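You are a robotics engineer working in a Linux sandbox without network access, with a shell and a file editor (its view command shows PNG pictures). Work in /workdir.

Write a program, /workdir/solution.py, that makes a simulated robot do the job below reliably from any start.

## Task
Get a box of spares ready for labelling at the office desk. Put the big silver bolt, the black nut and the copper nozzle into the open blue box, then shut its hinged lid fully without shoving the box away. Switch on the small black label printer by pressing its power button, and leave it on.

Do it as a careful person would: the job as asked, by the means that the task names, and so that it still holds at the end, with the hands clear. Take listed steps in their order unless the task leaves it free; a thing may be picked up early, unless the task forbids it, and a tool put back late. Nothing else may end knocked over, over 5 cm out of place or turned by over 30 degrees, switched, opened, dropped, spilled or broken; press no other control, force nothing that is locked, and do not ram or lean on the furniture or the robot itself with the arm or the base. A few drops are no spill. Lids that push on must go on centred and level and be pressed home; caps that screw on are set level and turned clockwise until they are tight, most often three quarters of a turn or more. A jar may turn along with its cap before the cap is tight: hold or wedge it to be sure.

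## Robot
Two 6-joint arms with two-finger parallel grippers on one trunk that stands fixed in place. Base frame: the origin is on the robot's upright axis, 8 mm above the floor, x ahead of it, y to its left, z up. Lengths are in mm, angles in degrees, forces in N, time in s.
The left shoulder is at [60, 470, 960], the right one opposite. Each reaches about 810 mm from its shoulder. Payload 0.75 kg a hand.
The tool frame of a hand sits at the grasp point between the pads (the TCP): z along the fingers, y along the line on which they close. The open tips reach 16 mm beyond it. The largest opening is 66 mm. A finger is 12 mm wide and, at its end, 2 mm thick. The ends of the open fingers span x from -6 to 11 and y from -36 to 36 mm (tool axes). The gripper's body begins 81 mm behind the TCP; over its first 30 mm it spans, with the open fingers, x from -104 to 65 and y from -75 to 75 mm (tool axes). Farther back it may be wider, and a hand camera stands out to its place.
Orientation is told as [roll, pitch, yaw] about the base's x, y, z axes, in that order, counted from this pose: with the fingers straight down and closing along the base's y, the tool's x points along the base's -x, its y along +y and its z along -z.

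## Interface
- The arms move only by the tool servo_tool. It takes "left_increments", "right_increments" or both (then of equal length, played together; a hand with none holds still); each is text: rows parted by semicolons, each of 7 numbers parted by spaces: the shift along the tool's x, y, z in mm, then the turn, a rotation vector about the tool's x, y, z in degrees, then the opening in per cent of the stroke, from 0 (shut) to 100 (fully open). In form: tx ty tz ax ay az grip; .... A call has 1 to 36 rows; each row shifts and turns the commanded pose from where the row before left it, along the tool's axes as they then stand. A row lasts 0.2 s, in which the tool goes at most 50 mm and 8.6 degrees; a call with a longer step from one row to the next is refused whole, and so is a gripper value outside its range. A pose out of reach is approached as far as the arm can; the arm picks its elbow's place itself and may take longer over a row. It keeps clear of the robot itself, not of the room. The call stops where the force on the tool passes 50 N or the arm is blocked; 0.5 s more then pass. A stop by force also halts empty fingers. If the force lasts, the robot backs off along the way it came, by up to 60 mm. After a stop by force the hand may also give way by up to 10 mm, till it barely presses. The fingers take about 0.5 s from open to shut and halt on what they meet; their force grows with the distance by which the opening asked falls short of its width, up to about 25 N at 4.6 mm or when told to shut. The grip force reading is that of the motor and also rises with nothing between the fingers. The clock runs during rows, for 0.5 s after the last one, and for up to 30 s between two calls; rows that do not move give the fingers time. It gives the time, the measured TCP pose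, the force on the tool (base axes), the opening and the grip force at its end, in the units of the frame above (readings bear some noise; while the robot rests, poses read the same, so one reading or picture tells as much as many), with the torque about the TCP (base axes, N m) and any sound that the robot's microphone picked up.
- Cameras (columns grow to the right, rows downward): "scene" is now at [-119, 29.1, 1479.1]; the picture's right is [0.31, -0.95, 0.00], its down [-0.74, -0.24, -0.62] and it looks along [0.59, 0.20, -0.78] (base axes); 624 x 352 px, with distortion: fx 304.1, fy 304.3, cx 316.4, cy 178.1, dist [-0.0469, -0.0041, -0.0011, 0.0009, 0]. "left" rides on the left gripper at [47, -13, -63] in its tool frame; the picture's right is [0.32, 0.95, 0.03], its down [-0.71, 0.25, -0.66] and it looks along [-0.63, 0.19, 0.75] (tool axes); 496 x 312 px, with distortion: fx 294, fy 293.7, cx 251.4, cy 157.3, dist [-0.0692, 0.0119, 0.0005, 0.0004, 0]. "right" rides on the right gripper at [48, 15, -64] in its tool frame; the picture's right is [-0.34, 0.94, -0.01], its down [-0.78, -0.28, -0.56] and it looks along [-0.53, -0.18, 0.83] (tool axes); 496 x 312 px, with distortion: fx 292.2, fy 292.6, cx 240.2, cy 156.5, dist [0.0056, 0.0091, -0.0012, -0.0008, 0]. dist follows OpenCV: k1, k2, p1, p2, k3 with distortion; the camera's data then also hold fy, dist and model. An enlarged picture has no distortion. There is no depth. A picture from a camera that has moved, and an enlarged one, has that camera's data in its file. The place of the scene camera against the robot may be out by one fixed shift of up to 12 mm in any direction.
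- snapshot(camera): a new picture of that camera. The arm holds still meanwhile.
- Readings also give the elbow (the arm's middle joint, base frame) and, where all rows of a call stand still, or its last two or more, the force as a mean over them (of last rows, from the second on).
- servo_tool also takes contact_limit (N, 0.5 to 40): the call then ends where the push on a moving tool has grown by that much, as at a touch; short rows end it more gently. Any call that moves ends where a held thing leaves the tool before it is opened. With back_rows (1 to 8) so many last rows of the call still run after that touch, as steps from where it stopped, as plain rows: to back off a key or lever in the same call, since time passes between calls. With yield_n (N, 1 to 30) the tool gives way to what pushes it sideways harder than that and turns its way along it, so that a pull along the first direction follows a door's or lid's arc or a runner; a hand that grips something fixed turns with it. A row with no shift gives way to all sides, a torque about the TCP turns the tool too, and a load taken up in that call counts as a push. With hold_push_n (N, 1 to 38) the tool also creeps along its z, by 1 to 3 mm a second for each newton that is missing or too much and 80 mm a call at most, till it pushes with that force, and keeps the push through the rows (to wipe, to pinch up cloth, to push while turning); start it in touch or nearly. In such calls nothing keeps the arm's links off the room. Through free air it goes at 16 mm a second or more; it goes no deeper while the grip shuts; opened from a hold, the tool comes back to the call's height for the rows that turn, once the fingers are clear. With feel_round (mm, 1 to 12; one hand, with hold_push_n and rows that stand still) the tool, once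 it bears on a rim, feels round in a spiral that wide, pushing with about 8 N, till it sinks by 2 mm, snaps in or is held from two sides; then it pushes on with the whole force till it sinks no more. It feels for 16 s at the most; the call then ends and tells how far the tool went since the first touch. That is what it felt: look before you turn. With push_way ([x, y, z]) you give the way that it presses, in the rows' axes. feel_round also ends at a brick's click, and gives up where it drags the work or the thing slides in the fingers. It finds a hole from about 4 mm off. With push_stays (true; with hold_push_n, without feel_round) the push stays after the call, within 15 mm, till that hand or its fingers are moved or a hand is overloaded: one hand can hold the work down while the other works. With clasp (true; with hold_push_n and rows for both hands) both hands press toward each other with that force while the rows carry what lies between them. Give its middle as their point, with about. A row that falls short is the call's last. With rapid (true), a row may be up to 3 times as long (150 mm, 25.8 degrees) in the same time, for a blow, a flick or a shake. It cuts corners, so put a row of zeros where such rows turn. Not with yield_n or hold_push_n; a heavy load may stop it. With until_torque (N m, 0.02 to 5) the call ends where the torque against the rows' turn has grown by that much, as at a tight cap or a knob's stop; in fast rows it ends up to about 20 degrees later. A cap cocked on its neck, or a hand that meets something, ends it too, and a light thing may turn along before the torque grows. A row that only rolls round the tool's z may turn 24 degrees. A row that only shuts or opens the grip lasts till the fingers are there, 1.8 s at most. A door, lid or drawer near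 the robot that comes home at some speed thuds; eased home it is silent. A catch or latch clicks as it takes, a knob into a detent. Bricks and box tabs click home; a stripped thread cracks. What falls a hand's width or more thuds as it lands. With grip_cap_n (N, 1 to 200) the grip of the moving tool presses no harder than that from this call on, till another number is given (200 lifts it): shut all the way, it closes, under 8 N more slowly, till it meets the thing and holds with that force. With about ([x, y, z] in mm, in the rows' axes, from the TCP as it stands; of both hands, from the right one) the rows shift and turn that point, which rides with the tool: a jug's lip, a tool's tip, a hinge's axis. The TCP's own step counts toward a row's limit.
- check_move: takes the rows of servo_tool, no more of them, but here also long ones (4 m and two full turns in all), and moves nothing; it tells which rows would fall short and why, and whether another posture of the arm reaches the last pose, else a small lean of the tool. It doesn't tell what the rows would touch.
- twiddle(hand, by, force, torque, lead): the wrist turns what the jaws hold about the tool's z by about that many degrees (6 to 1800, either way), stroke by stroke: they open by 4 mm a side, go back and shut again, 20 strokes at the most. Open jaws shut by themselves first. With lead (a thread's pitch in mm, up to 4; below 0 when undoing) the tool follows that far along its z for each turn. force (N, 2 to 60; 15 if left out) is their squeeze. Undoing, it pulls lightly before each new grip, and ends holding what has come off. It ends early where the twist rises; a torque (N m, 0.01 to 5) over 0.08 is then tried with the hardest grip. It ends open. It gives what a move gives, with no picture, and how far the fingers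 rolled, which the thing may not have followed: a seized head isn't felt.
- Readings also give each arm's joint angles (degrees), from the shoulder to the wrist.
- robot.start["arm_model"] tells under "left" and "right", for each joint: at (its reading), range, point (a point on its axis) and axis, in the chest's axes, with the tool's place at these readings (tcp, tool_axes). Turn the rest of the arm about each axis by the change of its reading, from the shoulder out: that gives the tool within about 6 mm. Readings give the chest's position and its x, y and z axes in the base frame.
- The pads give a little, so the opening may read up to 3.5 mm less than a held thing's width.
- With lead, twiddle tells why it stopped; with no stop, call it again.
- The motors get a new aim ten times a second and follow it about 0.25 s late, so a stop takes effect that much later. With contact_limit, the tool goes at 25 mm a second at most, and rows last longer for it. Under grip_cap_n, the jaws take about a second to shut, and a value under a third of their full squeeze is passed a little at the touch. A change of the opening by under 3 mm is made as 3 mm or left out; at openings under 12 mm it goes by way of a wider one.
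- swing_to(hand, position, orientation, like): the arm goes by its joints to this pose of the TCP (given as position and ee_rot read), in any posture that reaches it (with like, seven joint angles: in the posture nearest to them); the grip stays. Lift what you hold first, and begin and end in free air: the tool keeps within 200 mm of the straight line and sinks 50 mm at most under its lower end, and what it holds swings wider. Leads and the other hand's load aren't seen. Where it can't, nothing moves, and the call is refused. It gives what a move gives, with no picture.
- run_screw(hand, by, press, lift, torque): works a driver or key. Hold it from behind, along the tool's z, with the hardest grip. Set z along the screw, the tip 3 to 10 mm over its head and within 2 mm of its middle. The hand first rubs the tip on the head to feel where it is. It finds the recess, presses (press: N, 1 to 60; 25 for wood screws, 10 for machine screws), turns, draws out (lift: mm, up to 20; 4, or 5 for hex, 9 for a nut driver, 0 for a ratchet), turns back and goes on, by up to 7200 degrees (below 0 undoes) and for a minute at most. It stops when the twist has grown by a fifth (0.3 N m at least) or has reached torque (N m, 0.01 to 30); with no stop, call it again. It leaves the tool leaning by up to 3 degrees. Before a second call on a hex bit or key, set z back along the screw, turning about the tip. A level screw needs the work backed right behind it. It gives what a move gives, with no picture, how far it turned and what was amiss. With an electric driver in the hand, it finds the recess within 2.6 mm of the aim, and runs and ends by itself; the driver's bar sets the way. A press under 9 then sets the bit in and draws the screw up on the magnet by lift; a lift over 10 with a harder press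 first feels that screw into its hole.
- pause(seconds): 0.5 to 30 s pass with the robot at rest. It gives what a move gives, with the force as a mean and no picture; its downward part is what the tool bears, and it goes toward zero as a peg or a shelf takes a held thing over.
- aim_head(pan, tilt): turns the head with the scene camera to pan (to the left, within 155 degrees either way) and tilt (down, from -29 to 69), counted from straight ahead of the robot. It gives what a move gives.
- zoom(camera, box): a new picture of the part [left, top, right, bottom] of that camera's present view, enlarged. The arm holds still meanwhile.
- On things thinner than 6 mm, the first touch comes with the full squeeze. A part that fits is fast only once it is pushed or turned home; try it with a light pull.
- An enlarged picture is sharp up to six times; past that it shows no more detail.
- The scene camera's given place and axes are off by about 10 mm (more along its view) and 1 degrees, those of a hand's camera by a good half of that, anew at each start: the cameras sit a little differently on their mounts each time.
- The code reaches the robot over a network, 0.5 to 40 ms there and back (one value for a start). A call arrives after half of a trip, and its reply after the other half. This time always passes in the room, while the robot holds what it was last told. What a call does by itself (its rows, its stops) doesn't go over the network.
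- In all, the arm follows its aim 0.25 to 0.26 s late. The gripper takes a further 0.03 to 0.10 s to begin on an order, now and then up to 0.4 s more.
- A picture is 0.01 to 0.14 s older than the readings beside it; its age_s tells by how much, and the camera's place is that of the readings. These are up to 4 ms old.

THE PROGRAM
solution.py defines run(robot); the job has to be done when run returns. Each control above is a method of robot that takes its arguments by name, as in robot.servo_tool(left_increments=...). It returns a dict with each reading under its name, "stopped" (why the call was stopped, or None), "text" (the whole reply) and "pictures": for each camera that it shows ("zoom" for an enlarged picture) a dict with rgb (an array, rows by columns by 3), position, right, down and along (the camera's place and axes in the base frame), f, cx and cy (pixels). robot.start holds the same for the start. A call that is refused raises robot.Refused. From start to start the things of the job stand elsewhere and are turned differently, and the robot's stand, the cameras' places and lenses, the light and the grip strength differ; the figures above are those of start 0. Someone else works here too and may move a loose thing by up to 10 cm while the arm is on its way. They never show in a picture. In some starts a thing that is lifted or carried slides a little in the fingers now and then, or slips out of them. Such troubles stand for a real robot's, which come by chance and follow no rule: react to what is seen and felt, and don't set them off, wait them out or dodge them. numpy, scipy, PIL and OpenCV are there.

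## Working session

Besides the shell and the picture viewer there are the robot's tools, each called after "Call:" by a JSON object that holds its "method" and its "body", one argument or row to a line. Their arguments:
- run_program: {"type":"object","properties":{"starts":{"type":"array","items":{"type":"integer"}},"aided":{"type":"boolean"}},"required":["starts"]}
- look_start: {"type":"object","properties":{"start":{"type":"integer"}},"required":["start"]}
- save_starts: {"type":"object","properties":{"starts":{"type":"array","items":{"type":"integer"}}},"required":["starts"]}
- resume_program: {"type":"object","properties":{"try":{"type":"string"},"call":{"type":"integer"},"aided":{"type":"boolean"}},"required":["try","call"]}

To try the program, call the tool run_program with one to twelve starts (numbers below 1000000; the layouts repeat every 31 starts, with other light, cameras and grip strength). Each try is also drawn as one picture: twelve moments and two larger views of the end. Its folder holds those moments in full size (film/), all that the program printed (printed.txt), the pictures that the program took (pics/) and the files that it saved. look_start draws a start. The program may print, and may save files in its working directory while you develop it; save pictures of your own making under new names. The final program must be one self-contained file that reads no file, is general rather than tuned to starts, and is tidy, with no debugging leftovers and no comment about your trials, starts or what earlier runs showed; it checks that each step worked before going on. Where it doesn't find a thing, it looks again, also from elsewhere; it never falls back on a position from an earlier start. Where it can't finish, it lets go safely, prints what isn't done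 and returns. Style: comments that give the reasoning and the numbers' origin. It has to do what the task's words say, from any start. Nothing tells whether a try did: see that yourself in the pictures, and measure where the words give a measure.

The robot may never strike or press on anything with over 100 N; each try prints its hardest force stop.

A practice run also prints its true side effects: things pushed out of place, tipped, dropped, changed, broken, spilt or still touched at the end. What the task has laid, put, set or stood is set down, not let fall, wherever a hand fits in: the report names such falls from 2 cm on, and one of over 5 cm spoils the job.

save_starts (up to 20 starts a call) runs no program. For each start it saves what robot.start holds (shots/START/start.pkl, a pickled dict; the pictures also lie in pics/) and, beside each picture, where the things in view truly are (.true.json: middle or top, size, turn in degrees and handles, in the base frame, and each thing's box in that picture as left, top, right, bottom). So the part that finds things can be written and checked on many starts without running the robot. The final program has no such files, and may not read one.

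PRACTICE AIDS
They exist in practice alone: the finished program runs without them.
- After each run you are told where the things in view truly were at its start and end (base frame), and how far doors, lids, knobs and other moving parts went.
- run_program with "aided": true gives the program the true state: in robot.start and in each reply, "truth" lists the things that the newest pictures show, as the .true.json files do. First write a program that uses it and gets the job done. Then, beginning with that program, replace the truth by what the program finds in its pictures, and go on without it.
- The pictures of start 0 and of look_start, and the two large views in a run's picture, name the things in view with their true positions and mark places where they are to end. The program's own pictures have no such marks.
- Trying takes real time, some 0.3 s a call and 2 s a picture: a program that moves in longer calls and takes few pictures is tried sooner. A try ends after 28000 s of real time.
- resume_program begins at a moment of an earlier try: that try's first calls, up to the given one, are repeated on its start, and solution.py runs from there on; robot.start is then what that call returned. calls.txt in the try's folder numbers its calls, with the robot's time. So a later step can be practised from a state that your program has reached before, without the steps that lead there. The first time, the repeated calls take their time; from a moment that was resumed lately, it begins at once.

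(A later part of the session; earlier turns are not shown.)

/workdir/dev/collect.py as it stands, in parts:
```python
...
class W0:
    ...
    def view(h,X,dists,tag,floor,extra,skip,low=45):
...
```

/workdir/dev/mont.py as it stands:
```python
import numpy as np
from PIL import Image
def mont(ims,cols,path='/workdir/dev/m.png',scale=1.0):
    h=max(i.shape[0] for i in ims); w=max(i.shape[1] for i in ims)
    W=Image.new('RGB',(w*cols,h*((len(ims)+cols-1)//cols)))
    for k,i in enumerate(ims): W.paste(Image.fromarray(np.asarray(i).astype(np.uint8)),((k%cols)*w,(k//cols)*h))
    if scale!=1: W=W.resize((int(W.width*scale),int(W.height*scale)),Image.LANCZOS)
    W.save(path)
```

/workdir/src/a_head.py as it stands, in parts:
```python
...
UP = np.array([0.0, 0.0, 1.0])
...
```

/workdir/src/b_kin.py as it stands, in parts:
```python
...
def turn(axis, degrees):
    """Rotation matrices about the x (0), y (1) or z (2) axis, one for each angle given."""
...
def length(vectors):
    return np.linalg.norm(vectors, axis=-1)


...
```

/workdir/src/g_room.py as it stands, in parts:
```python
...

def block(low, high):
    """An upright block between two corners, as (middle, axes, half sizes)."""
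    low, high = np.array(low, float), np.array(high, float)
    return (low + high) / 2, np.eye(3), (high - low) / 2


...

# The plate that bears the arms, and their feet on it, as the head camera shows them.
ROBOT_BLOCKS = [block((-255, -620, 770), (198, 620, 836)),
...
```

View /workdir/dev/m.png

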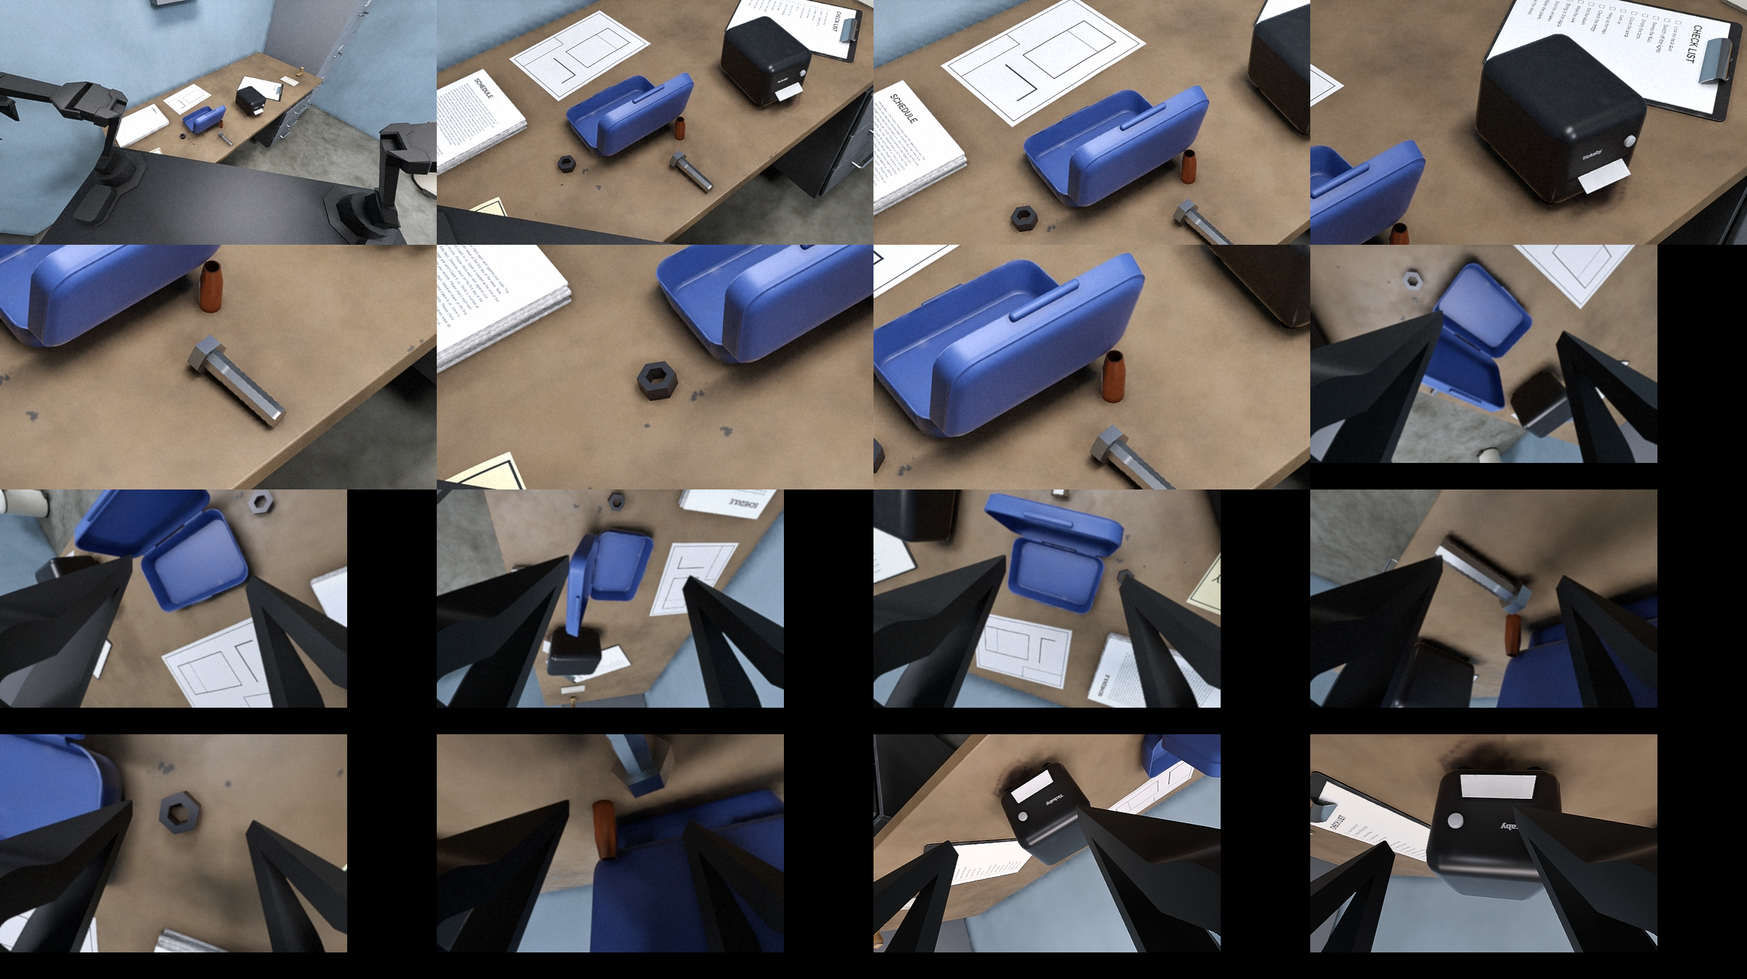

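Call:
{"method": "run_program", "body": {
  "starts": [126,128,129,132,133,134,136,139,141,146,147,148],
  "aided": true
}}

```text
start 126: the program ran to its end; ended at 63 s after 41 calls; force stops 0; side effects: none; picture: runs/013_start126/film.png
truly, at the start (base frame, mm): hex bolt middle [275.0, 171.0, 768.0], turned 78.0 degrees; lunch box middle [503.0, 226.0, 774.0], turned -73.0 degrees; hex nut middle [264.0, 279.0, 760.0], turned 172.0 degrees; gas nozzle middle [438.0, 31.0, 783.0], turned 82.0 degrees; lunch box lid middle [608.0, 257.0, 860.0], turned to 105.0 degrees (shut 0.0, open 105.0); label printer power button middle [547.0, 6.0, 836.0], slid to -0.0 (shut 0.0, open 2.0); label printer middle [640.0, -3.0, 818.0], turned -117.0 degrees; delivery note middle [188.0, 417.0, 753.0], its own corners [[60.0, 402.0, 753.0], [159.0, 292.0, 753.0], [315.0, 432.0, 753.0], [216.0, 542.0, 753.0]], 100% lying open
truly, at the end (base frame, mm): hex bolt middle [275.0, 171.0, 768.0], turned 78.0 degrees; lunch box middle [503.0, 226.0, 774.0], turned -73.0 degrees; hex nut middle [264.0, 279.0, 760.0], turned 172.0 degrees; gas nozzle middle [438.0, 31.0, 783.0], turned 82.0 degrees; lunch box lid middle [608.0, 257.0, 860.0], turned to 105.0 degrees (shut 0.0, open 105.0); label printer power button middle [547.0, 6.0, 836.0], slid to -0.0 (shut 0.0, open 2.0); label printer middle [640.0, -3.0, 818.0], turned -117.0 degrees; shop drawing middle [764.0, 404.0, 753.0], its own corners [[946.0, 405.0, 753.0], [702.0, 575.0, 753.0], [582.0, 403.0, 753.0], [825.0, 233.0, 753.0]], 100% lying open
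truly, parts that move: lunch box lid turns from 0 (shut) to 105 (open) degrees: 105 at the start, 105 to 105 on the way, 105 at the end; label printer power button slides from 0 (shut) to 2 (open) mm: -0 at the start, -0 to -0 on the way, -0 at the end

start 128: the program ran to its end; ended at 73 s after 41 calls; force stops 0; side effects: none; picture: runs/013_start128/film.png
truly, at the start (base frame, mm): hex bolt middle [289.0, -146.0, 763.0], turned 54.0 degrees; lunch box middle [468.0, -337.0, 770.0], turned 179.0 degrees; hex nut middle [385.0, -30.0, 755.0], turned -132.0 degrees; gas nozzle middle [236.0, -410.0, 778.0], turned -104.0 degrees; lunch box lid middle [467.0, -457.0, 865.0], turned to 105.0 degrees (shut 0.0, open 105.0); label printer middle [308.0, -600.0, 812.0], turned -89.0 degrees
truly, at the end (base frame, mm): hex bolt middle [289.0, -146.0, 763.0], turned 54.0 degrees; lunch box middle [468.0, -337.0, 770.0], turned 179.0 degrees; hex nut middle [385.0, -30.0, 755.0], turned -132.0 degrees; gas nozzle middle [236.0, -410.0, 778.0], turned -104.0 degrees; lunch box lid middle [467.0, -457.0, 865.0], turned to 105.0 degrees (shut 0.0, open 105.0); label printer power button middle [221.0, -637.0, 830.0], slid to -0.0 (shut 0.0, open 2.0); label printer middle [308.0, -600.0, 812.0], turned -89.0 degrees; clipboard middle [535.0, -877.0, 756.0], turned 118.0 degrees
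truly, parts that move: lunch box lid turns from 0 (shut) to 105 (open) degrees: 105 at the start, 105 to 105 on the way, 105 at the end; label printer power button slides from 0 (shut) to 2 (open) mm: -0 at the start, -0 to -0 on the way, -0 at the end

start 129: the program ran to its end; ended at 85 s after 49 calls; force stops 0; side effects: none; picture: runs/013_start129/film.png
truly, at the start (base frame, mm): hex bolt middle [470.0, -16.0, 771.0], turned 133.0 degrees; lunch box middle [462.0, 229.0, 777.0], turned 122.0 degrees; hex nut middle [424.0, 61.0, 764.0], turned 81.0 degrees; gas nozzle middle [517.0, 80.0, 788.0], turned -38.0 degrees; lunch box lid middle [372.0, 172.0, 861.0], turned to 105.0 degrees (shut 0.0, open 105.0); label printer power button middle [667.0, -161.0, 839.0], slid to -0.0 (shut 0.0, open 2.0); delivery note middle [212.0, 371.0, 757.0], its own corners [[85.0, 355.0, 756.0], [184.0, 246.0, 756.0], [339.0, 387.0, 756.0], [240.0, 496.0, 756.0]], 100% lying open
truly, at the end (base frame, mm): hex bolt middle [470.0, -16.0, 771.0], turned 133.0 degrees; lunch box middle [462.0, 229.0, 777.0], turned 122.0 degrees; hex nut middle [424.0, 61.0, 764.0], turned 81.0 degrees; gas nozzle middle [517.0, 80.0, 788.0], turned -38.0 degrees; lunch box lid middle [372.0, 172.0, 861.0], turned to 105.0 degrees (shut 0.0, open 105.0); label printer power button middle [667.0, -161.0, 839.0], slid to -0.0 (shut 0.0, open 2.0); label printer middle [742.0, -104.0, 821.0], turned -75.0 degrees; clipboard middle [1021.0, -171.0, 765.0], turned -169.0 degrees
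truly, parts that move: lunch box lid turns from 0 (shut) to 105 (open) degrees: 105 at the start, 105 to 105 on the way, 105 at the end; label printer power button slides from 0 (shut) to 2 (open) mm: -0 at the start, -0 to -0 on the way, -0 at the end

start 132: the program ran to its end; ended at 52 s after 38 calls; force stops 0; side effects: none; picture: runs/013_start132/film.png
truly, at the start (base frame, mm): hex bolt middle [523.0, 539.0, 776.0], turned 14.0 degrees; lunch box middle [621.0, 679.0, 780.0], turned -106.0 degrees; hex nut middle [390.0, 667.0, 767.0], turned 149.0 degrees; gas nozzle middle [596.0, 483.0, 791.0], turned 83.0 degrees; lunch box lid middle [723.0, 649.0, 864.0], turned to 105.0 degrees (shut 0.0, open 105.0)
truly, at the end (base frame, mm): hex bolt middle [523.0, 539.0, 776.0], turned 14.0 degrees; lunch box middle [621.0, 679.0, 780.0], turned -106.0 degrees; hex nut middle [390.0, 667.0, 767.0], turned 149.0 degrees; gas nozzle middle [596.0, 483.0, 791.0], turned 83.0 degrees; lunch box lid middle [723.0, 649.0, 864.0], turned to 105.0 degrees (shut 0.0, open 105.0); label printer power button middle [640.0, 310.0, 842.0], slid to -0.0 (shut 0.0, open 2.0); label printer middle [723.0, 354.0, 824.0], turned -84.0 degrees
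truly, parts that move: lunch box lid turns from 0 (shut) to 105 (open) degrees: 105 at the start, 105 to 105 on the way, 105 at the end; label printer power button slides from 0 (shut) to 2 (open) mm: -0 at the start, -0 to -0 on the way, -0 at the end

start 133: the program ran to its end; ended at 77 s after 49 calls; force stops 0; side effects: none; picture: runs/013_start133/film.png
truly, at the start (base frame, mm): hex bolt middle [321.0, 137.0, 759.0], turned -138.0 degrees; lunch box middle [395.0, 248.0, 764.0], turned 155.0 degrees; hex nut middle [376.0, 84.0, 751.0], turned 27.0 degrees; gas nozzle middle [477.0, 57.0, 773.0], turned 178.0 degrees; lunch box lid middle [349.0, 152.0, 848.0], turned to 105.0 degrees (shut 0.0, open 105.0); label printer power button middle [630.0, -145.0, 827.0], slid to -0.0 (shut 0.0, open 2.0)
truly, at the end (base frame, mm): hex bolt middle [321.0, 137.0, 759.0], turned -138.0 degrees; lunch box middle [395.0, 248.0, 764.0], turned 155.0 degrees; hex nut middle [376.0, 84.0, 751.0], turned 27.0 degrees; gas nozzle middle [477.0, 57.0, 773.0], turned 178.0 degrees; lunch box lid middle [349.0, 152.0, 848.0], turned to 105.0 degrees (shut 0.0, open 105.0); label printer power button middle [630.0, -145.0, 827.0], slid to -0.0 (shut 0.0, open 2.0); label printer middle [698.0, -79.0, 808.0], turned -68.0 degrees; clipboard middle [975.0, -66.0, 752.0], turned 156.0 degrees
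truly, parts that move: lunch box lid turns from 0 (shut) to 105 (open) degrees: 105 at the start, 105 to 105 on the way, 105 at the end; label printer power button slides from 0 (shut) to 2 (open) mm: -0 at the start, -0 to -0 on the way, -0 at the end

start 134: the program ran to its end; ended at 66 s after 43 calls; force stops 0; side effects: none; picture: runs/013_start134/film.png
truly, at the start (base frame, mm): hex bolt middle [423.0, -86.0, 757.0], turned 18.0 degrees; lunch box middle [571.0, -267.0, 764.0], turned -43.0 degrees; hex nut middle [544.0, -27.0, 750.0], turned 160.0 degrees; gas nozzle middle [400.0, -195.0, 773.0], turned 144.0 degrees; lunch box lid middle [651.0, -181.0, 856.0], turned to 105.0 degrees (shut 0.0, open 105.0); label printer power button middle [454.0, -396.0, 825.0], slid to -0.0 (shut 0.0, open 2.0); delivery note middle [546.0, 142.0, 742.0], its own corners [[454.0, 231.0, 742.0], [431.0, 85.0, 742.0], [638.0, 53.0, 742.0], [661.0, 199.0, 742.0]], 100% lying open; label printer middle [474.0, -488.0, 807.0], turned 170.0 degrees
truly, at the end (base frame, mm): hex bolt middle [423.0, -86.0, 757.0], turned 18.0 degrees; lunch box middle [571.0, -267.0, 764.0], turned -43.0 degrees; hex nut middle [544.0, -27.0, 750.0], turned 160.0 degrees; gas nozzle middle [400.0, -195.0, 773.0], turned 144.0 degrees; lunch box lid middle [651.0, -181.0, 856.0], turned to 105.0 degrees (shut 0.0, open 105.0); label printer power button middle [454.0, -396.0, 825.0], slid to -0.0 (shut 0.0, open 2.0); label printer middle [474.0, -488.0, 807.0], turned 170.0 degrees; shop drawing middle [899.0, -313.0, 742.0], its own corners [[1014.0, -454.0, 742.0], [993.0, -158.0, 742.0], [783.0, -173.0, 742.0], [805.0, -469.0, 742.0]], 100%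 lying open
truly, parts that move: lunch box lid turns from 0 (shut) to 105 (open) degrees: 105 at the start, 105 to 105 on the way, 105 at the end; label printer power button slides from 0 (shut) to 2 (open) mm: -0 at the start, -0 to -0 on the way, -0 at the end

start 136: the program ran to its end; ended at 58 s after 41 calls; force stops 0; side effects: none; picture: runs/013_start136/film.png
truly, at the start (base frame, mm): hex bolt middle [343.0, -102.0, 770.0], turned -2.0 degrees; lunch box middle [590.0, -220.0, 778.0], turned 102.0 degrees; hex nut middle [450.0, 8.0, 763.0], turned 100.0 degrees; gas nozzle middle [344.0, -253.0, 785.0], turned 141.0 degrees; lunch box lid middle [480.0, -243.0, 867.0], turned to 105.0 degrees (shut 0.0, open 105.0); label printer power button middle [416.0, -430.0, 839.0], slid to -0.0 (shut 0.0, open 2.0); label printer middle [445.0, -520.0, 821.0], turned 176.0 degrees; delivery note middle [419.0, 132.0, 757.0], its own corners [[318.0, 212.0, 756.0], [309.0, 64.0, 756.0], [519.0, 51.0, 756.0], [528.0, 199.0, 756.0]], 100% lying open
truly, at the end (base frame, mm): hex bolt middle [343.0, -102.0, 770.0], turned -2.0 degrees; lunch box middle [590.0, -220.0, 778.0], turned 102.0 degrees; hex nut middle [450.0, 8.0, 763.0], turned 100.0 degrees; gas nozzle middle [344.0, -253.0, 785.0], turned 141.0 degrees; lunch box lid middle [480.0, -243.0, 867.0], turned to 105.0 degrees (shut 0.0, open 105.0); label printer power button middle [416.0, -430.0, 839.0], slid to -0.0 (shut 0.0, open 2.0); label printer middle [445.0, -520.0, 821.0], turned 176.0 degrees; shop drawing middle [813.0, -288.0, 756.0], its own corners [[941.0, -417.0, 756.0], [892.0, -125.0, 756.0], [685.0, -159.0, 756.0], [734.0, -452.0, 756.0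]], 100% lying open
truly, parts that move: lunch box lid turns from 0 (shut) to 105 (open) degrees: 105 at the start, 105 to 105 on the way, 105 at the end; label printer power button slides from 0 (shut) to 2 (open) mm: -0 at the start, -0 to -0 on the way, -0 at the end

start 139: the program ran to its end; ended at 56 s after 37 calls; force stops 0; side effects: none; picture: runs/013_start139/film.png
truly, at the start (base frame, mm): hex bolt middle [263.0, 730.0, 775.0], turned 130.0 degrees; lunch box middle [170.0, 950.0, 780.0], turned 173.0 degrees; gas nozzle middle [344.0, 886.0, 789.0], turned 74.0 degrees; lunch box lid middle [157.0, 842.0, 866.0], turned to 105.0 degrees (shut 0.0, open 105.0); label printer power button middle [455.0, 763.0, 842.0], slid to -0.0 (shut 0.0, open 2.0)
truly, at the end (base frame, mm): hex bolt middle [263.0, 730.0, 775.0], turned 130.0 degrees; lunch box middle [170.0, 950.0, 780.0], turned 173.0 degrees; hex nut middle [154.0, 776.0, 767.0], turned 36.0 degrees; gas nozzle middle [344.0, 886.0, 789.0], turned 74.0 degrees; lunch box lid middle [157.0, 842.0, 866.0], turned to 105.0 degrees (shut 0.0, open 105.0); label printer power button middle [455.0, 763.0, 842.0], slid to -0.0 (shut 0.0, open 2.0); label printer middle [503.0, 845.0, 824.0], turned -52.0 degrees
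truly, parts that move: lunch box lid turns from 0 (shut) to 105 (open) degrees: 105 at the start, 105 to 105 on the way, 105 at the end; label printer power button slides from 0 (shut) to 2 (open) mm: -0 at the start, -0 to -0 on the way, -0 at the end

start 141: the program ran to its end; ended at 61 s after 43 calls; force stops 0; side effects: none; picture: runs/013_start141/film.png
truly, at the start (base frame, mm): hex bolt middle [579.0, -370.0, 774.0], turned -87.0 degrees; lunch box middle [638.0, -609.0, 782.0], turned 106.0 degrees; hex nut middle [682.0, -344.0, 767.0], turned -39.0 degrees; gas nozzle middle [440.0, -574.0, 790.0], turned -95.0 degrees; lunch box lid middle [525.0, -640.0, 874.0], turned to 105.0 degrees (shut 0.0, open 105.0)
truly, at the end (base frame, mm): hex bolt middle [579.0, -370.0, 774.0], turned -87.0 degrees; lunch box middle [638.0, -609.0, 782.0], turned 106.0 degrees; hex nut middle [682.0, -344.0, 767.0], turned -39.0 degrees; gas nozzle middle [440.0, -574.0, 790.0], turned -95.0 degrees; lunch box lid middle [525.0, -640.0, 874.0], turned to 105.0 degrees (shut 0.0, open 105.0); label printer power button middle [238.0, -718.0, 842.0], slid to -0.0 (shut 0.0, open 2.0); label printer middle [309.0, -780.0, 824.0], turned -153.0 degrees
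truly, parts that move: lunch box lid turns from 0 (shut) to 105 (open) degrees: 105 at the start, 105 to 105 on the way, 105 at the end; label printer power button slides from 0 (shut) to 2 (open) mm: -0 at the start, -0 to -0 on the way, -0 at the end

start 146: the program ran to its end; ended at 60 s after 40 calls; force stops 0; side effects: none; picture: runs/013_start146/film.png
truly, at the start (base frame, mm): hex bolt middle [355.0, 634.0, 776.0], turned 159.0 degrees; lunch box middle [528.0, 716.0, 781.0], turned 50.0 degrees; hex nut middle [267.0, 739.0, 768.0], turned 74.0 degrees; gas nozzle middle [438.0, 548.0, 791.0], turned 43.0 degrees; lunch box lid middle [443.0, 788.0, 869.0], turned to 105.0 degrees (shut 0.0, open 105.0); label printer power button middle [641.0, 476.0, 842.0], slid to -0.0 (shut 0.0, open 2.0)
truly, at the end (base frame, mm): hex bolt middle [355.0, 634.0, 776.0], turned 159.0 degrees; lunch box middle [528.0, 716.0, 781.0], turned 50.0 degrees; gas nozzle middle [438.0, 548.0, 791.0], turned 43.0 degrees; lunch box lid middle [443.0, 788.0, 869.0], turned to 105.0 degrees (shut 0.0, open 105.0); label printer power button middle [641.0, 476.0, 842.0], slid to -0.0 (shut 0.0, open 2.0); label printer middle [698.0, 551.0, 824.0], turned -59.0 degrees; clipboard middle [995.0, 426.0, 768.0], turned 101.0 degrees
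truly, parts that move: lunch box lid turns from 0 (shut) to 105 (open) degrees: 105 at the start, 105 to 105 on the way, 105 at the end; label printer power button slides from 0 (shut) to 2 (open) mm: -0 at the start, -0 to -0 on the way, -0 at the end

start 147: the program ran to its end; ended at 69 s after 43 calls; force stops 0; side effects: none; picture: runs/013_start147/film.png
truly, at the start (base frame, mm): hex bolt middle [203.0, -606.0, 775.0], turned -95.0 degrees; lunch box middle [424.0, -756.0, 779.0], turned -141.0 degrees; hex nut middle [415.0, -528.0, 767.0], turned -126.0 degrees; gas nozzle middle [182.0, -731.0, 791.0], turned 16.0 degrees; lunch box lid middle [491.0, -840.0, 864.0], turned to 105.0 degrees (shut 0.0, open 105.0); delivery note middle [552.0, -425.0, 759.0], its own corners [[539.0, -297.0, 759.0], [427.0, -394.0, 759.0], [565.0, -552.0, 759.0], [677.0, -455.0, 759.0]], 100% lying open
truly, at the end (base frame, mm): hex bolt middle [203.0, -606.0, 775.0], turned -95.0 degrees; lunch box middle [424.0, -756.0, 779.0], turned -141.0 degrees; hex nut middle [415.0, -528.0, 767.0], turned -126.0 degrees; lunch box lid middle [491.0, -840.0, 864.0], turned to 105.0 degrees (shut 0.0, open 105.0); label printer power button middle [62.0, -886.0, 842.0], slid to -0.0 (shut 0.0, open 2.0); label printer middle [53.0, -980.0, 824.0], turned 153.0 degrees
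truly, parts that move: lunch box lid turns from 0 (shut) to 105 (open) degrees: 105 at the start, 105 to 105 on the way, 105 at the end; label printer power button slides from 0 (shut) to 2 (open) mm: -0 at the start, -0 to -0 on the way, -0 at the end

start 148: the program ran to its end; ended at 69 s after 37 calls; force stops 0; side effects: none; picture: runs/013_start148/film.png
truly, at the start (base frame, mm): hex bolt middle [509.0, -119.0, 764.0], turned -132.0 degrees; lunch box middle [591.0, 53.0, 770.0], turned -63.0 degrees; hex nut middle [304.0, 124.0, 756.0], turned 177.0 degrees; gas nozzle middle [580.0, -201.0, 780.0], turned -122.0 degrees; lunch box lid middle [694.0, 105.0, 861.0], turned to 105.0 degrees (shut 0.0, open 105.0); label printer power button middle [711.0, -237.0, 831.0], slid to -0.0 (shut 0.0, open 2.0); delivery note middle [308.0, 289.0, 749.0], its own corners [[180.0, 288.0, 748.0], [266.0, 168.0, 748.0], [436.0, 291.0, 748.0], [350.0, 411.0, 748.0]], 100% lying open
truly, at the end (base frame, mm): hex bolt middle [509.0, -119.0, 764.0], turned -132.0 degrees; lunch box middle [591.0, 53.0, 770.0], turned -63.0 degrees; hex nut middle [304.0, 124.0, 756.0], turned 177.0 degrees; gas nozzle middle [580.0, -201.0, 780.0], turned -122.0 degrees; lunch box lid middle [694.0, 105.0, 861.0], turned to 105.0 degrees (shut 0.0, open 105.0); label printer power button middle [711.0, -237.0, 831.0], slid to -0.0 (shut 0.0, open 2.0); label printer middle [796.0, -196.0, 813.0], turned -86.0 degrees
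truly, parts that move: lunch box lid turns from 0 (shut) to 105 (open) degrees: 105 at the start, 105 to 105 on the way, 105 at the end; label printer power button slides from 0 (shut) to 2 (open) mm: -0 at the start, -0 to -0 on the way, -0 at the end
no view gas nozzle
```

```bash
cd /workdir
cd dev; python3 -c "
import pickle,glob
from mont import mont
ims=[]
for s in (128,139,141,147,133,132):
    D=pickle.load(open(f'../runs/013_start{s}/d.pkl','rb')); ims+=[D['views'][1]['pic']['rgb']]
D=pickle.load(open(f'../runs/013_start147/d.pkl','rb')); ims+=[v['pic']['rgb'] for v in D['views'] if v['tag'] in('hex bolt','full')]
mont(ims,3,scale=.9)"
```

```text
(no output)
```

View /workdir/dev/m.png

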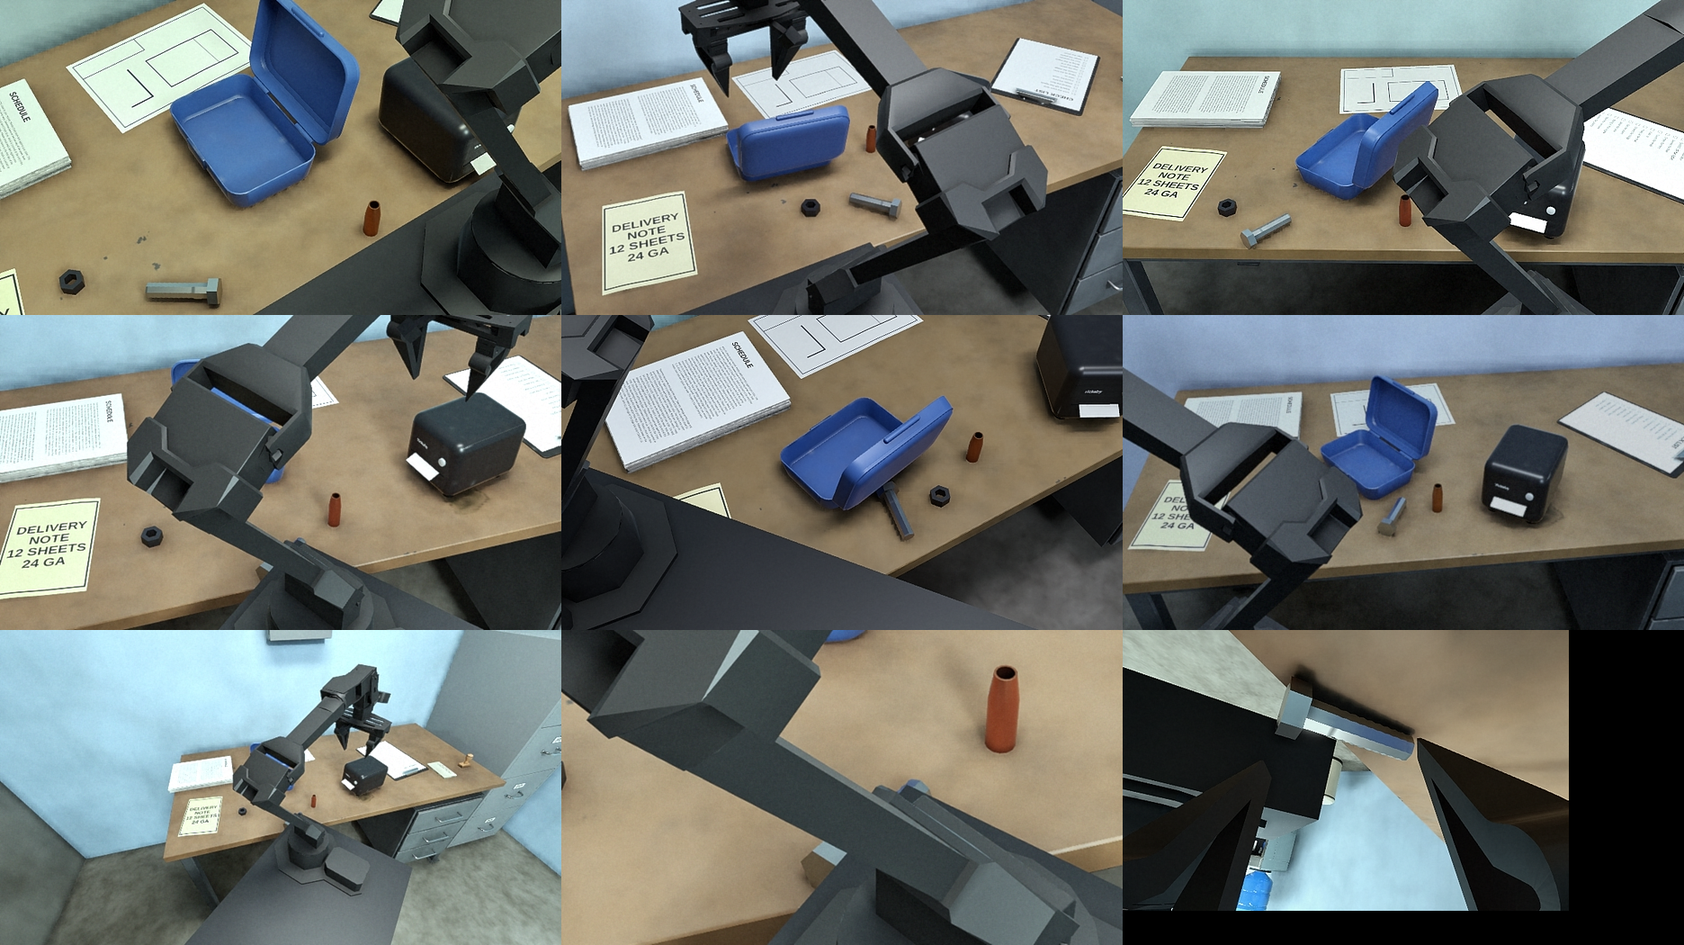

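```bash
cd /workdir/src && cat > c_shapes.py <<'E'
# ---------------------------------------------------------------------------- the things' shapes
#
# A shape is a few convex solids in the thing's own axes, with the origin on the desk. The
# measures are those of enlarged pictures; `size` scales them, since the things vary by some
# percent. A solid's tint is the mix of red, green and blue that is higher inside its outline
# than outside; shiny solids have none.

DARK, LIGHT = np.full(3, -0.58), np.full(3, 0.58)
BLUE, COPPER = np.array([-0.8, -0.1, 0.9]), np.array([0.75, -1.0, -0.2])
G = dict(bw=69.0, bh=43.0, br=22.0, bt=6.0, btr=18.0, hy=71.0, hz=44.3, l0=0.0, l1=14.0, l2=22.5, li=9.0, ll=105.0, lw=69.0, lr=22.0,
         nh=15.7, ni=9.0, zr=0.68, zc=0.62, hl=12.5, hr=15.3, sr=10.2, sz=15.6,
         pw=65.0, pd=85.0, p0=6.0, p1=130.0, pr=18.0, ux=36.0, uy=89.0, uz=83.2, ur=8.5, ax=36.0, ay=110.0, az0=47.0, az1=42.0, ax0=0.0,
         fx0=-3.0, fx1=8.0, ft=2.0, fX0=-20.0, fX1=22.0, fT=19.0, fy0=0.0, fy1=0.0)


def ring(radius, height, corners=16):
    angles = np.arange(corners) * 2 * np.pi / corners
    return np.c_[radius * np.cos(angles), radius * np.sin(angles), np.full(corners, height)]


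def rounded_ring(half_length, half_width, radius, height):
    points = ring(radius, height, 20) @ turn(2, 9.0)
    points[:, :2] += np.sign(points[:, :2]) * [half_length - radius, half_width - radius]
    return points


def block(low, high):
    """An upright block between two corners, as (middle, axes, half sizes)."""
    low, high = np.array(low, float), np.array(high, float)
    return (low + high) / 2, np.eye(3), (high - low) / 2


def moved_blocks(blocks, axes, origin):
    return [(origin + axes @ middle, axes @ own, half) for middle, own, half in blocks]


def ramp(values, zero, one):
    return np.clip((values - zero) / (one - zero), 0, 1)


class Shape:
    tints = (None,)      # one for each solid
    joined = 1           # so many of the first solids share one outline; the rest lie on top
    yaws = (0,)          # turns from which a fit is tried
    size_spread = (0.06,)
    looseness = 0.5      # mm by which its outline may be misjudged as a whole

    def shows(self, index, eye):
        """Whether a solid can be seen from the place `eye` in the thing's axes."""
        return True

    def blocks(self, size, lid):
        points = np.vstack(self.solids(size, lid))
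        return [block(points.min(0), points.max(0))]


class Box(Shape):
    """The hinge runs along x on the +y side."""
    tints, joined, yaws, span, height = (BLUE, BLUE), 2, range(0, 360, 15), 230.0, 60.0
    HALF_LENGTH, HALF_WIDTH, RIM, FLOOR, LID_DEPTH = 105.0, 69.0, 43.0, 3.0, 22.5
    HINGE = np.array([0.0, 71.0, 44.3])

    def solids(self, size, lid):
        tray = np.vstack([rounded_ring(105 - G['bt'], G['bw'] - G['bt'], G['btr'], 0), rounded_ring(105, G['bw'], G['br'], G['bh'])])
        cover = np.vstack([rounded_ring(G['ll'], G['lw'], G['lr'], G['l0']), rounded_ring(G['ll'], G['lw'], G['lr'], G['l1']),
                           rounded_ring(G['ll'] - G['li'], G['lw'] - G['li'], 14, G['l2'])])
        return [tray * size[0], ((cover - [0, G['hy'], 0]) @ turn(0, lid) + [0, G['hy'], G['hz']]) * size[0]]

    def likeness(self, view):
        return view.blueness


class Printer(Shape):
    """The body, and on its front (-y) the power button and the label that sticks out."""
    tints, yaws, span, height = (DARK, LIGHT, LIGHT), range(0, 360, 15), 190.0, 65.0
    size_spread = (0.02,)

    def solids(self, size, lid):
        r = G['pr']
        body = [rounded_ring(G['pw'] - r + r * np.cos(a), G['pd'] - r + r * np.cos(a), r * np.cos(a),
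                             (G['p1'] - r if a > 0 else G['p0'] + r) + r * np.sin(a))
                for a in np.radians([-80, -45, -10, 10, 45, 80])]
        button = np.vstack([ring(G['ur'], G['pd']), ring(G['ur'], G['uy'])]) @ turn(0, -90.0) + [G['ux'], 0, G['uz']]
        label = np.array([(G['ax0'] + x * G['ax'], y, z) for x in (-1, 1) for y, z in ((-G['pd'], G['az0']), (-G['ay'], G['az1']))])
        return [np.vstack(body) * size[0], button * size[0], label * size[0]]

    def shows(self, index, eye):
        return index == 0 or eye[1] < -85 - 0.15 * length(eye)

    def likeness(self, view):
        return np.maximum(ramp(view.brightness, 0.5, 0.3),
                          np.minimum(view.greyness, ramp(view.brightness, 0.95, 0.7))) * (1 - view.blueness)


class Nut(Shape):
    tints, yaws, span, height = (None,) * 3, range(0, 60, 15), 36.0, 8.0

    def solids(self, size, lid):
        top = ring(16.5, G['nh'], 6)
        return [np.vstack([ring(16.5, 0, 6), top]) * size[0], top * size[0], ring(G['ni'], G['nh'], 6) * size[0]]

    def likeness(self, view):
        return np.maximum(view.greyness, ramp(view.brightness, 0.55, 0.3)) * view.bare


class Bolt(Shape):
    """It lies along x."""
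    tints, joined, yaws, span, height = (None, None), 2, range(0, 360, 12), 75.0, 15.0
    looseness = 2.0

    def solids(self, size, lid):
        head = np.vstack([ring(G['hr'], -46.5), ring(G['hr'], G['hl'] - 46.5)])
        shank = np.vstack([ring(G['sr'], G['hl'] - 46.5), ring(G['sr'], 46.5)])
        return [(solid @ turn(1, -90.0) + UP * G['sz']) * size[0] for solid in (head, shank)]

    def likeness(self, view):
        return np.maximum(view.greyness, 0.5 * ramp(view.brightness, 0.8, 0.5)) * view.bare


class Nozzle(Shape):
    tints, span, height = (COPPER,), 50.0, 29.0
    size_spread = (0.07, 0.06)

    def solids(self, size, lid):
        return [np.vstack([ring(11, 0), ring(11, 60 * G['zc']), ring(11 * G['zr'], 60)]) * size[[0, 0, 1]]]

    def likeness(self, view):
        return view.redness


class Fingers(Shape):
    """The last 45 mm of both fingers, in tool axes; here `lid` is the opening."""
    tints, joined, span, looseness = (DARK, DARK), 2, 60.0, 0.2

    def solids(self, size, lid):
        finger = np.array([(x, y, 16) for x in (G['fx0'], G['fx1']) for y in (G['fy0'], G['ft'])]
                          + [(x, y, -29) for x in (G['fX0'], G['fX1']) for y in (G['fy1'], G['fT'])])
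        return [(finger + [0, lid / 2, 0]) * [1, side, 1] for side in (-1, 1)]


E
python3 - <<'E'
s=open('g_room.py').read()
i=s.index('def block'); j=s.index('# The plate that')
open('g_room.py','w').write(s[:i]+s[j:])
E
cd ../dev; cat > common.py <<'E'
import glob,pickle,sys,numpy as np
np.set_printoptions(precision=2,suppress=True,linewidth=190)
_src=''.join(open(f).read() for f in sorted(glob.glob('/workdir/src/[a-y]_*.py')))
open('/tmp/sol_cat.py','w').write(_src)
exec(compile(_src,'/tmp/sol_cat.py','exec'))
from mont import mont
RUNS=sorted(glob.glob('/workdir/runs/01[234]_start*/d.pkl'))
def load(f): return pickle.load(open(f,'rb'))
E
cat > colors.py <<'E'
from common import *
# colour statistics in the head zooms and hand views, using simple masks
for f in RUNS:
    D=load(f); out=[]
    for v in [D['views'][1]]+[v for v in D['views'] if v['tag']=='calib'][:2]:
        im=cv2.GaussianBlur(v['pic']['rgb'].astype(np.float32),(0,0),1)+8
        rb=np.log(im[...,0]/im[...,2]); rg=np.log(im[...,0]/im[...,1]); bg=np.log(im[...,2]/im[...,1]); Y=im.mean(-1)
        d=(rb>.2)&(rg>-.05)&(rg<.45)&(Y>50); b=(bg>.3)&(rb<-.5); c=rg>.55
        P=lambda a,m,q: np.percentile(a[m],q) if m.sum()>5 else np.nan
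        out.append(f"desk rb {P(rb,d,10):.2f}-{P(rb,d,90):.2f} rg {P(rg,d,50):.2f} Y{P(Y,d,50):.0f} box bg {P(bg,b,50):.2f} br {P(-rb,b,50):.2f} cu {P(rg,c,50):.2f}")
    print(f[-9:-6],' | '.join(out))
E
python3 colors.py
```

```text
124 desk rb 0.44-0.54 rg 0.22 Y132 box bg 0.50 br 0.99 cu 0.86 | desk rb 0.31-0.53 rg 0.21 Y161 box bg 0.44 br 0.84 cu 0.87 | desk rb 0.37-0.53 rg 0.22 Y162 box bg 0.43 br 0.83 cu 0.89
125 desk rb 0.30-0.36 rg 0.15 Y132 box bg 0.52 br 0.75 cu 0.68 | desk rb 0.22-0.28 rg 0.11 Y127 box bg 0.66 br 1.02 cu nan | desk rb 0.22-0.28 rg 0.11 Y126 box bg 0.68 br 1.05 cu nan
126 desk rb 0.45-0.57 rg 0.17 Y124 box bg 0.44 br 0.93 cu 0.78 | desk rb 0.31-0.50 rg 0.12 Y140 box bg 0.42 br 0.91 cu 0.82 | desk rb 0.29-0.49 rg 0.12 Y142 box bg 0.42 br 0.90 cu 0.83
128 desk rb 0.37-0.44 rg 0.10 Y144 box bg 0.45 br 0.90 cu 0.67 | desk rb 0.29-0.47 rg 0.12 Y139 box bg 0.50 br 0.97 cu 0.65 | desk rb 0.29-0.49 rg 0.12 Y145 box bg 0.43 br 0.84 cu nan
129 desk rb 0.22-0.56 rg 0.21 Y115 box bg 0.42 br 0.70 cu 0.75 | desk rb 0.27-0.56 rg 0.22 Y118 box bg 0.50 br 0.81 cu 0.73 | desk rb 0.43-0.57 rg 0.22 Y109 box bg 0.55 br 0.89 cu 0.77
132 desk rb 0.22-0.29 rg 0.08 Y122 box bg 0.59 br 1.03 cu 0.55 | desk rb 0.23-0.38 rg 0.13 Y152 box bg 0.56 br 0.94 cu 0.58 | desk rb 0.28-0.38 rg 0.14 Y156 box bg 0.51 br 0.86 cu nan
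133 desk rb 0.33-0.40 rg 0.13 Y119 box bg 0.51 br 0.87 cu 0.69 | desk rb 0.26-0.37 rg 0.12 Y159 box bg 0.48 br 0.79 cu nan | desk rb 0.25-0.37 rg 0.11 Y172 box bg 0.64 br 1.08 cu 0.60
134 desk rb 0.37-0.45 rg 0.11 Y149 box bg 0.38 br 0.82 cu 0.59 | desk rb 0.28-0.44 rg 0.11 Y159 box bg 0.36 br 0.80 cu 0.60 | desk rb 0.26-0.43 rg 0.10 Y147 box bg 0.36 br 0.80 cu nan
136 desk rb 0.31-0.37 rg 0.08 Y129 box bg 0.41 br 0.70 cu 0.60 | desk rb 0.25-0.41 rg 0.10 Y127 box bg 0.40 br 0.69 cu nan | desk rb 0.28-0.39 rg 0.10 Y126 box bg 0.39 br 0.68 cu nan
139 desk rb 0.30-0.37 rg 0.13 Y134 box bg 0.52 br 0.82 cu 0.65 | desk rb 0.24-0.39 rg 0.13 Y128 box bg 0.45 br 0.74 cu 0.65 | desk rb 0.25-0.39 rg 0.14 Y115 box bg 0.43 br 0.71 cu 0.68
141 desk rb 0.31-0.42 rg 0.10 Y134 box bg 0.49 br 0.90 cu 0.67 | desk rb 0.26-0.42 rg 0.13 Y125 box bg 0.48 br 0.84 cu 0.77 | desk rb 0.31-0.40 rg 0.12 Y126 box bg 0.49 br 0.89 cu nan
146 desk rb 0.36-0.45 rg 0.10 Y122 box bg 0.38 br 0.75 cu 0.56 | desk rb 0.22-0.28 rg 0.02 Y128 box bg 0.35 br 0.77 cu nan | desk rb 0.22-0.29 rg 0.02 Y121 box bg 0.38 br 0.81 cu nan
147 desk rb 0.29-0.37 rg 0.11 Y146 box bg 0.38 br 0.77 cu 0.66 | desk rb 0.22-0.37 rg 0.11 Y144 box bg 0.43 br 0.91 cu 0.60 | desk rb 0.23-0.38 rg 0.11 Y122 box bg 0.46 br 0.95 cu 0.58
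148 desk rb 0.35-0.52 rg 0.21 Y141 box bg 0.51 br 0.90 cu 0.72 | desk rb 0.25-0.43 rg 0.14 Y153 box bg 0.52 br 0.93 cu 0.71 | desk rb 0.30-0.45 rg 0.16 Y148 box bg 0.50 br 0.91 cu 0.71
```

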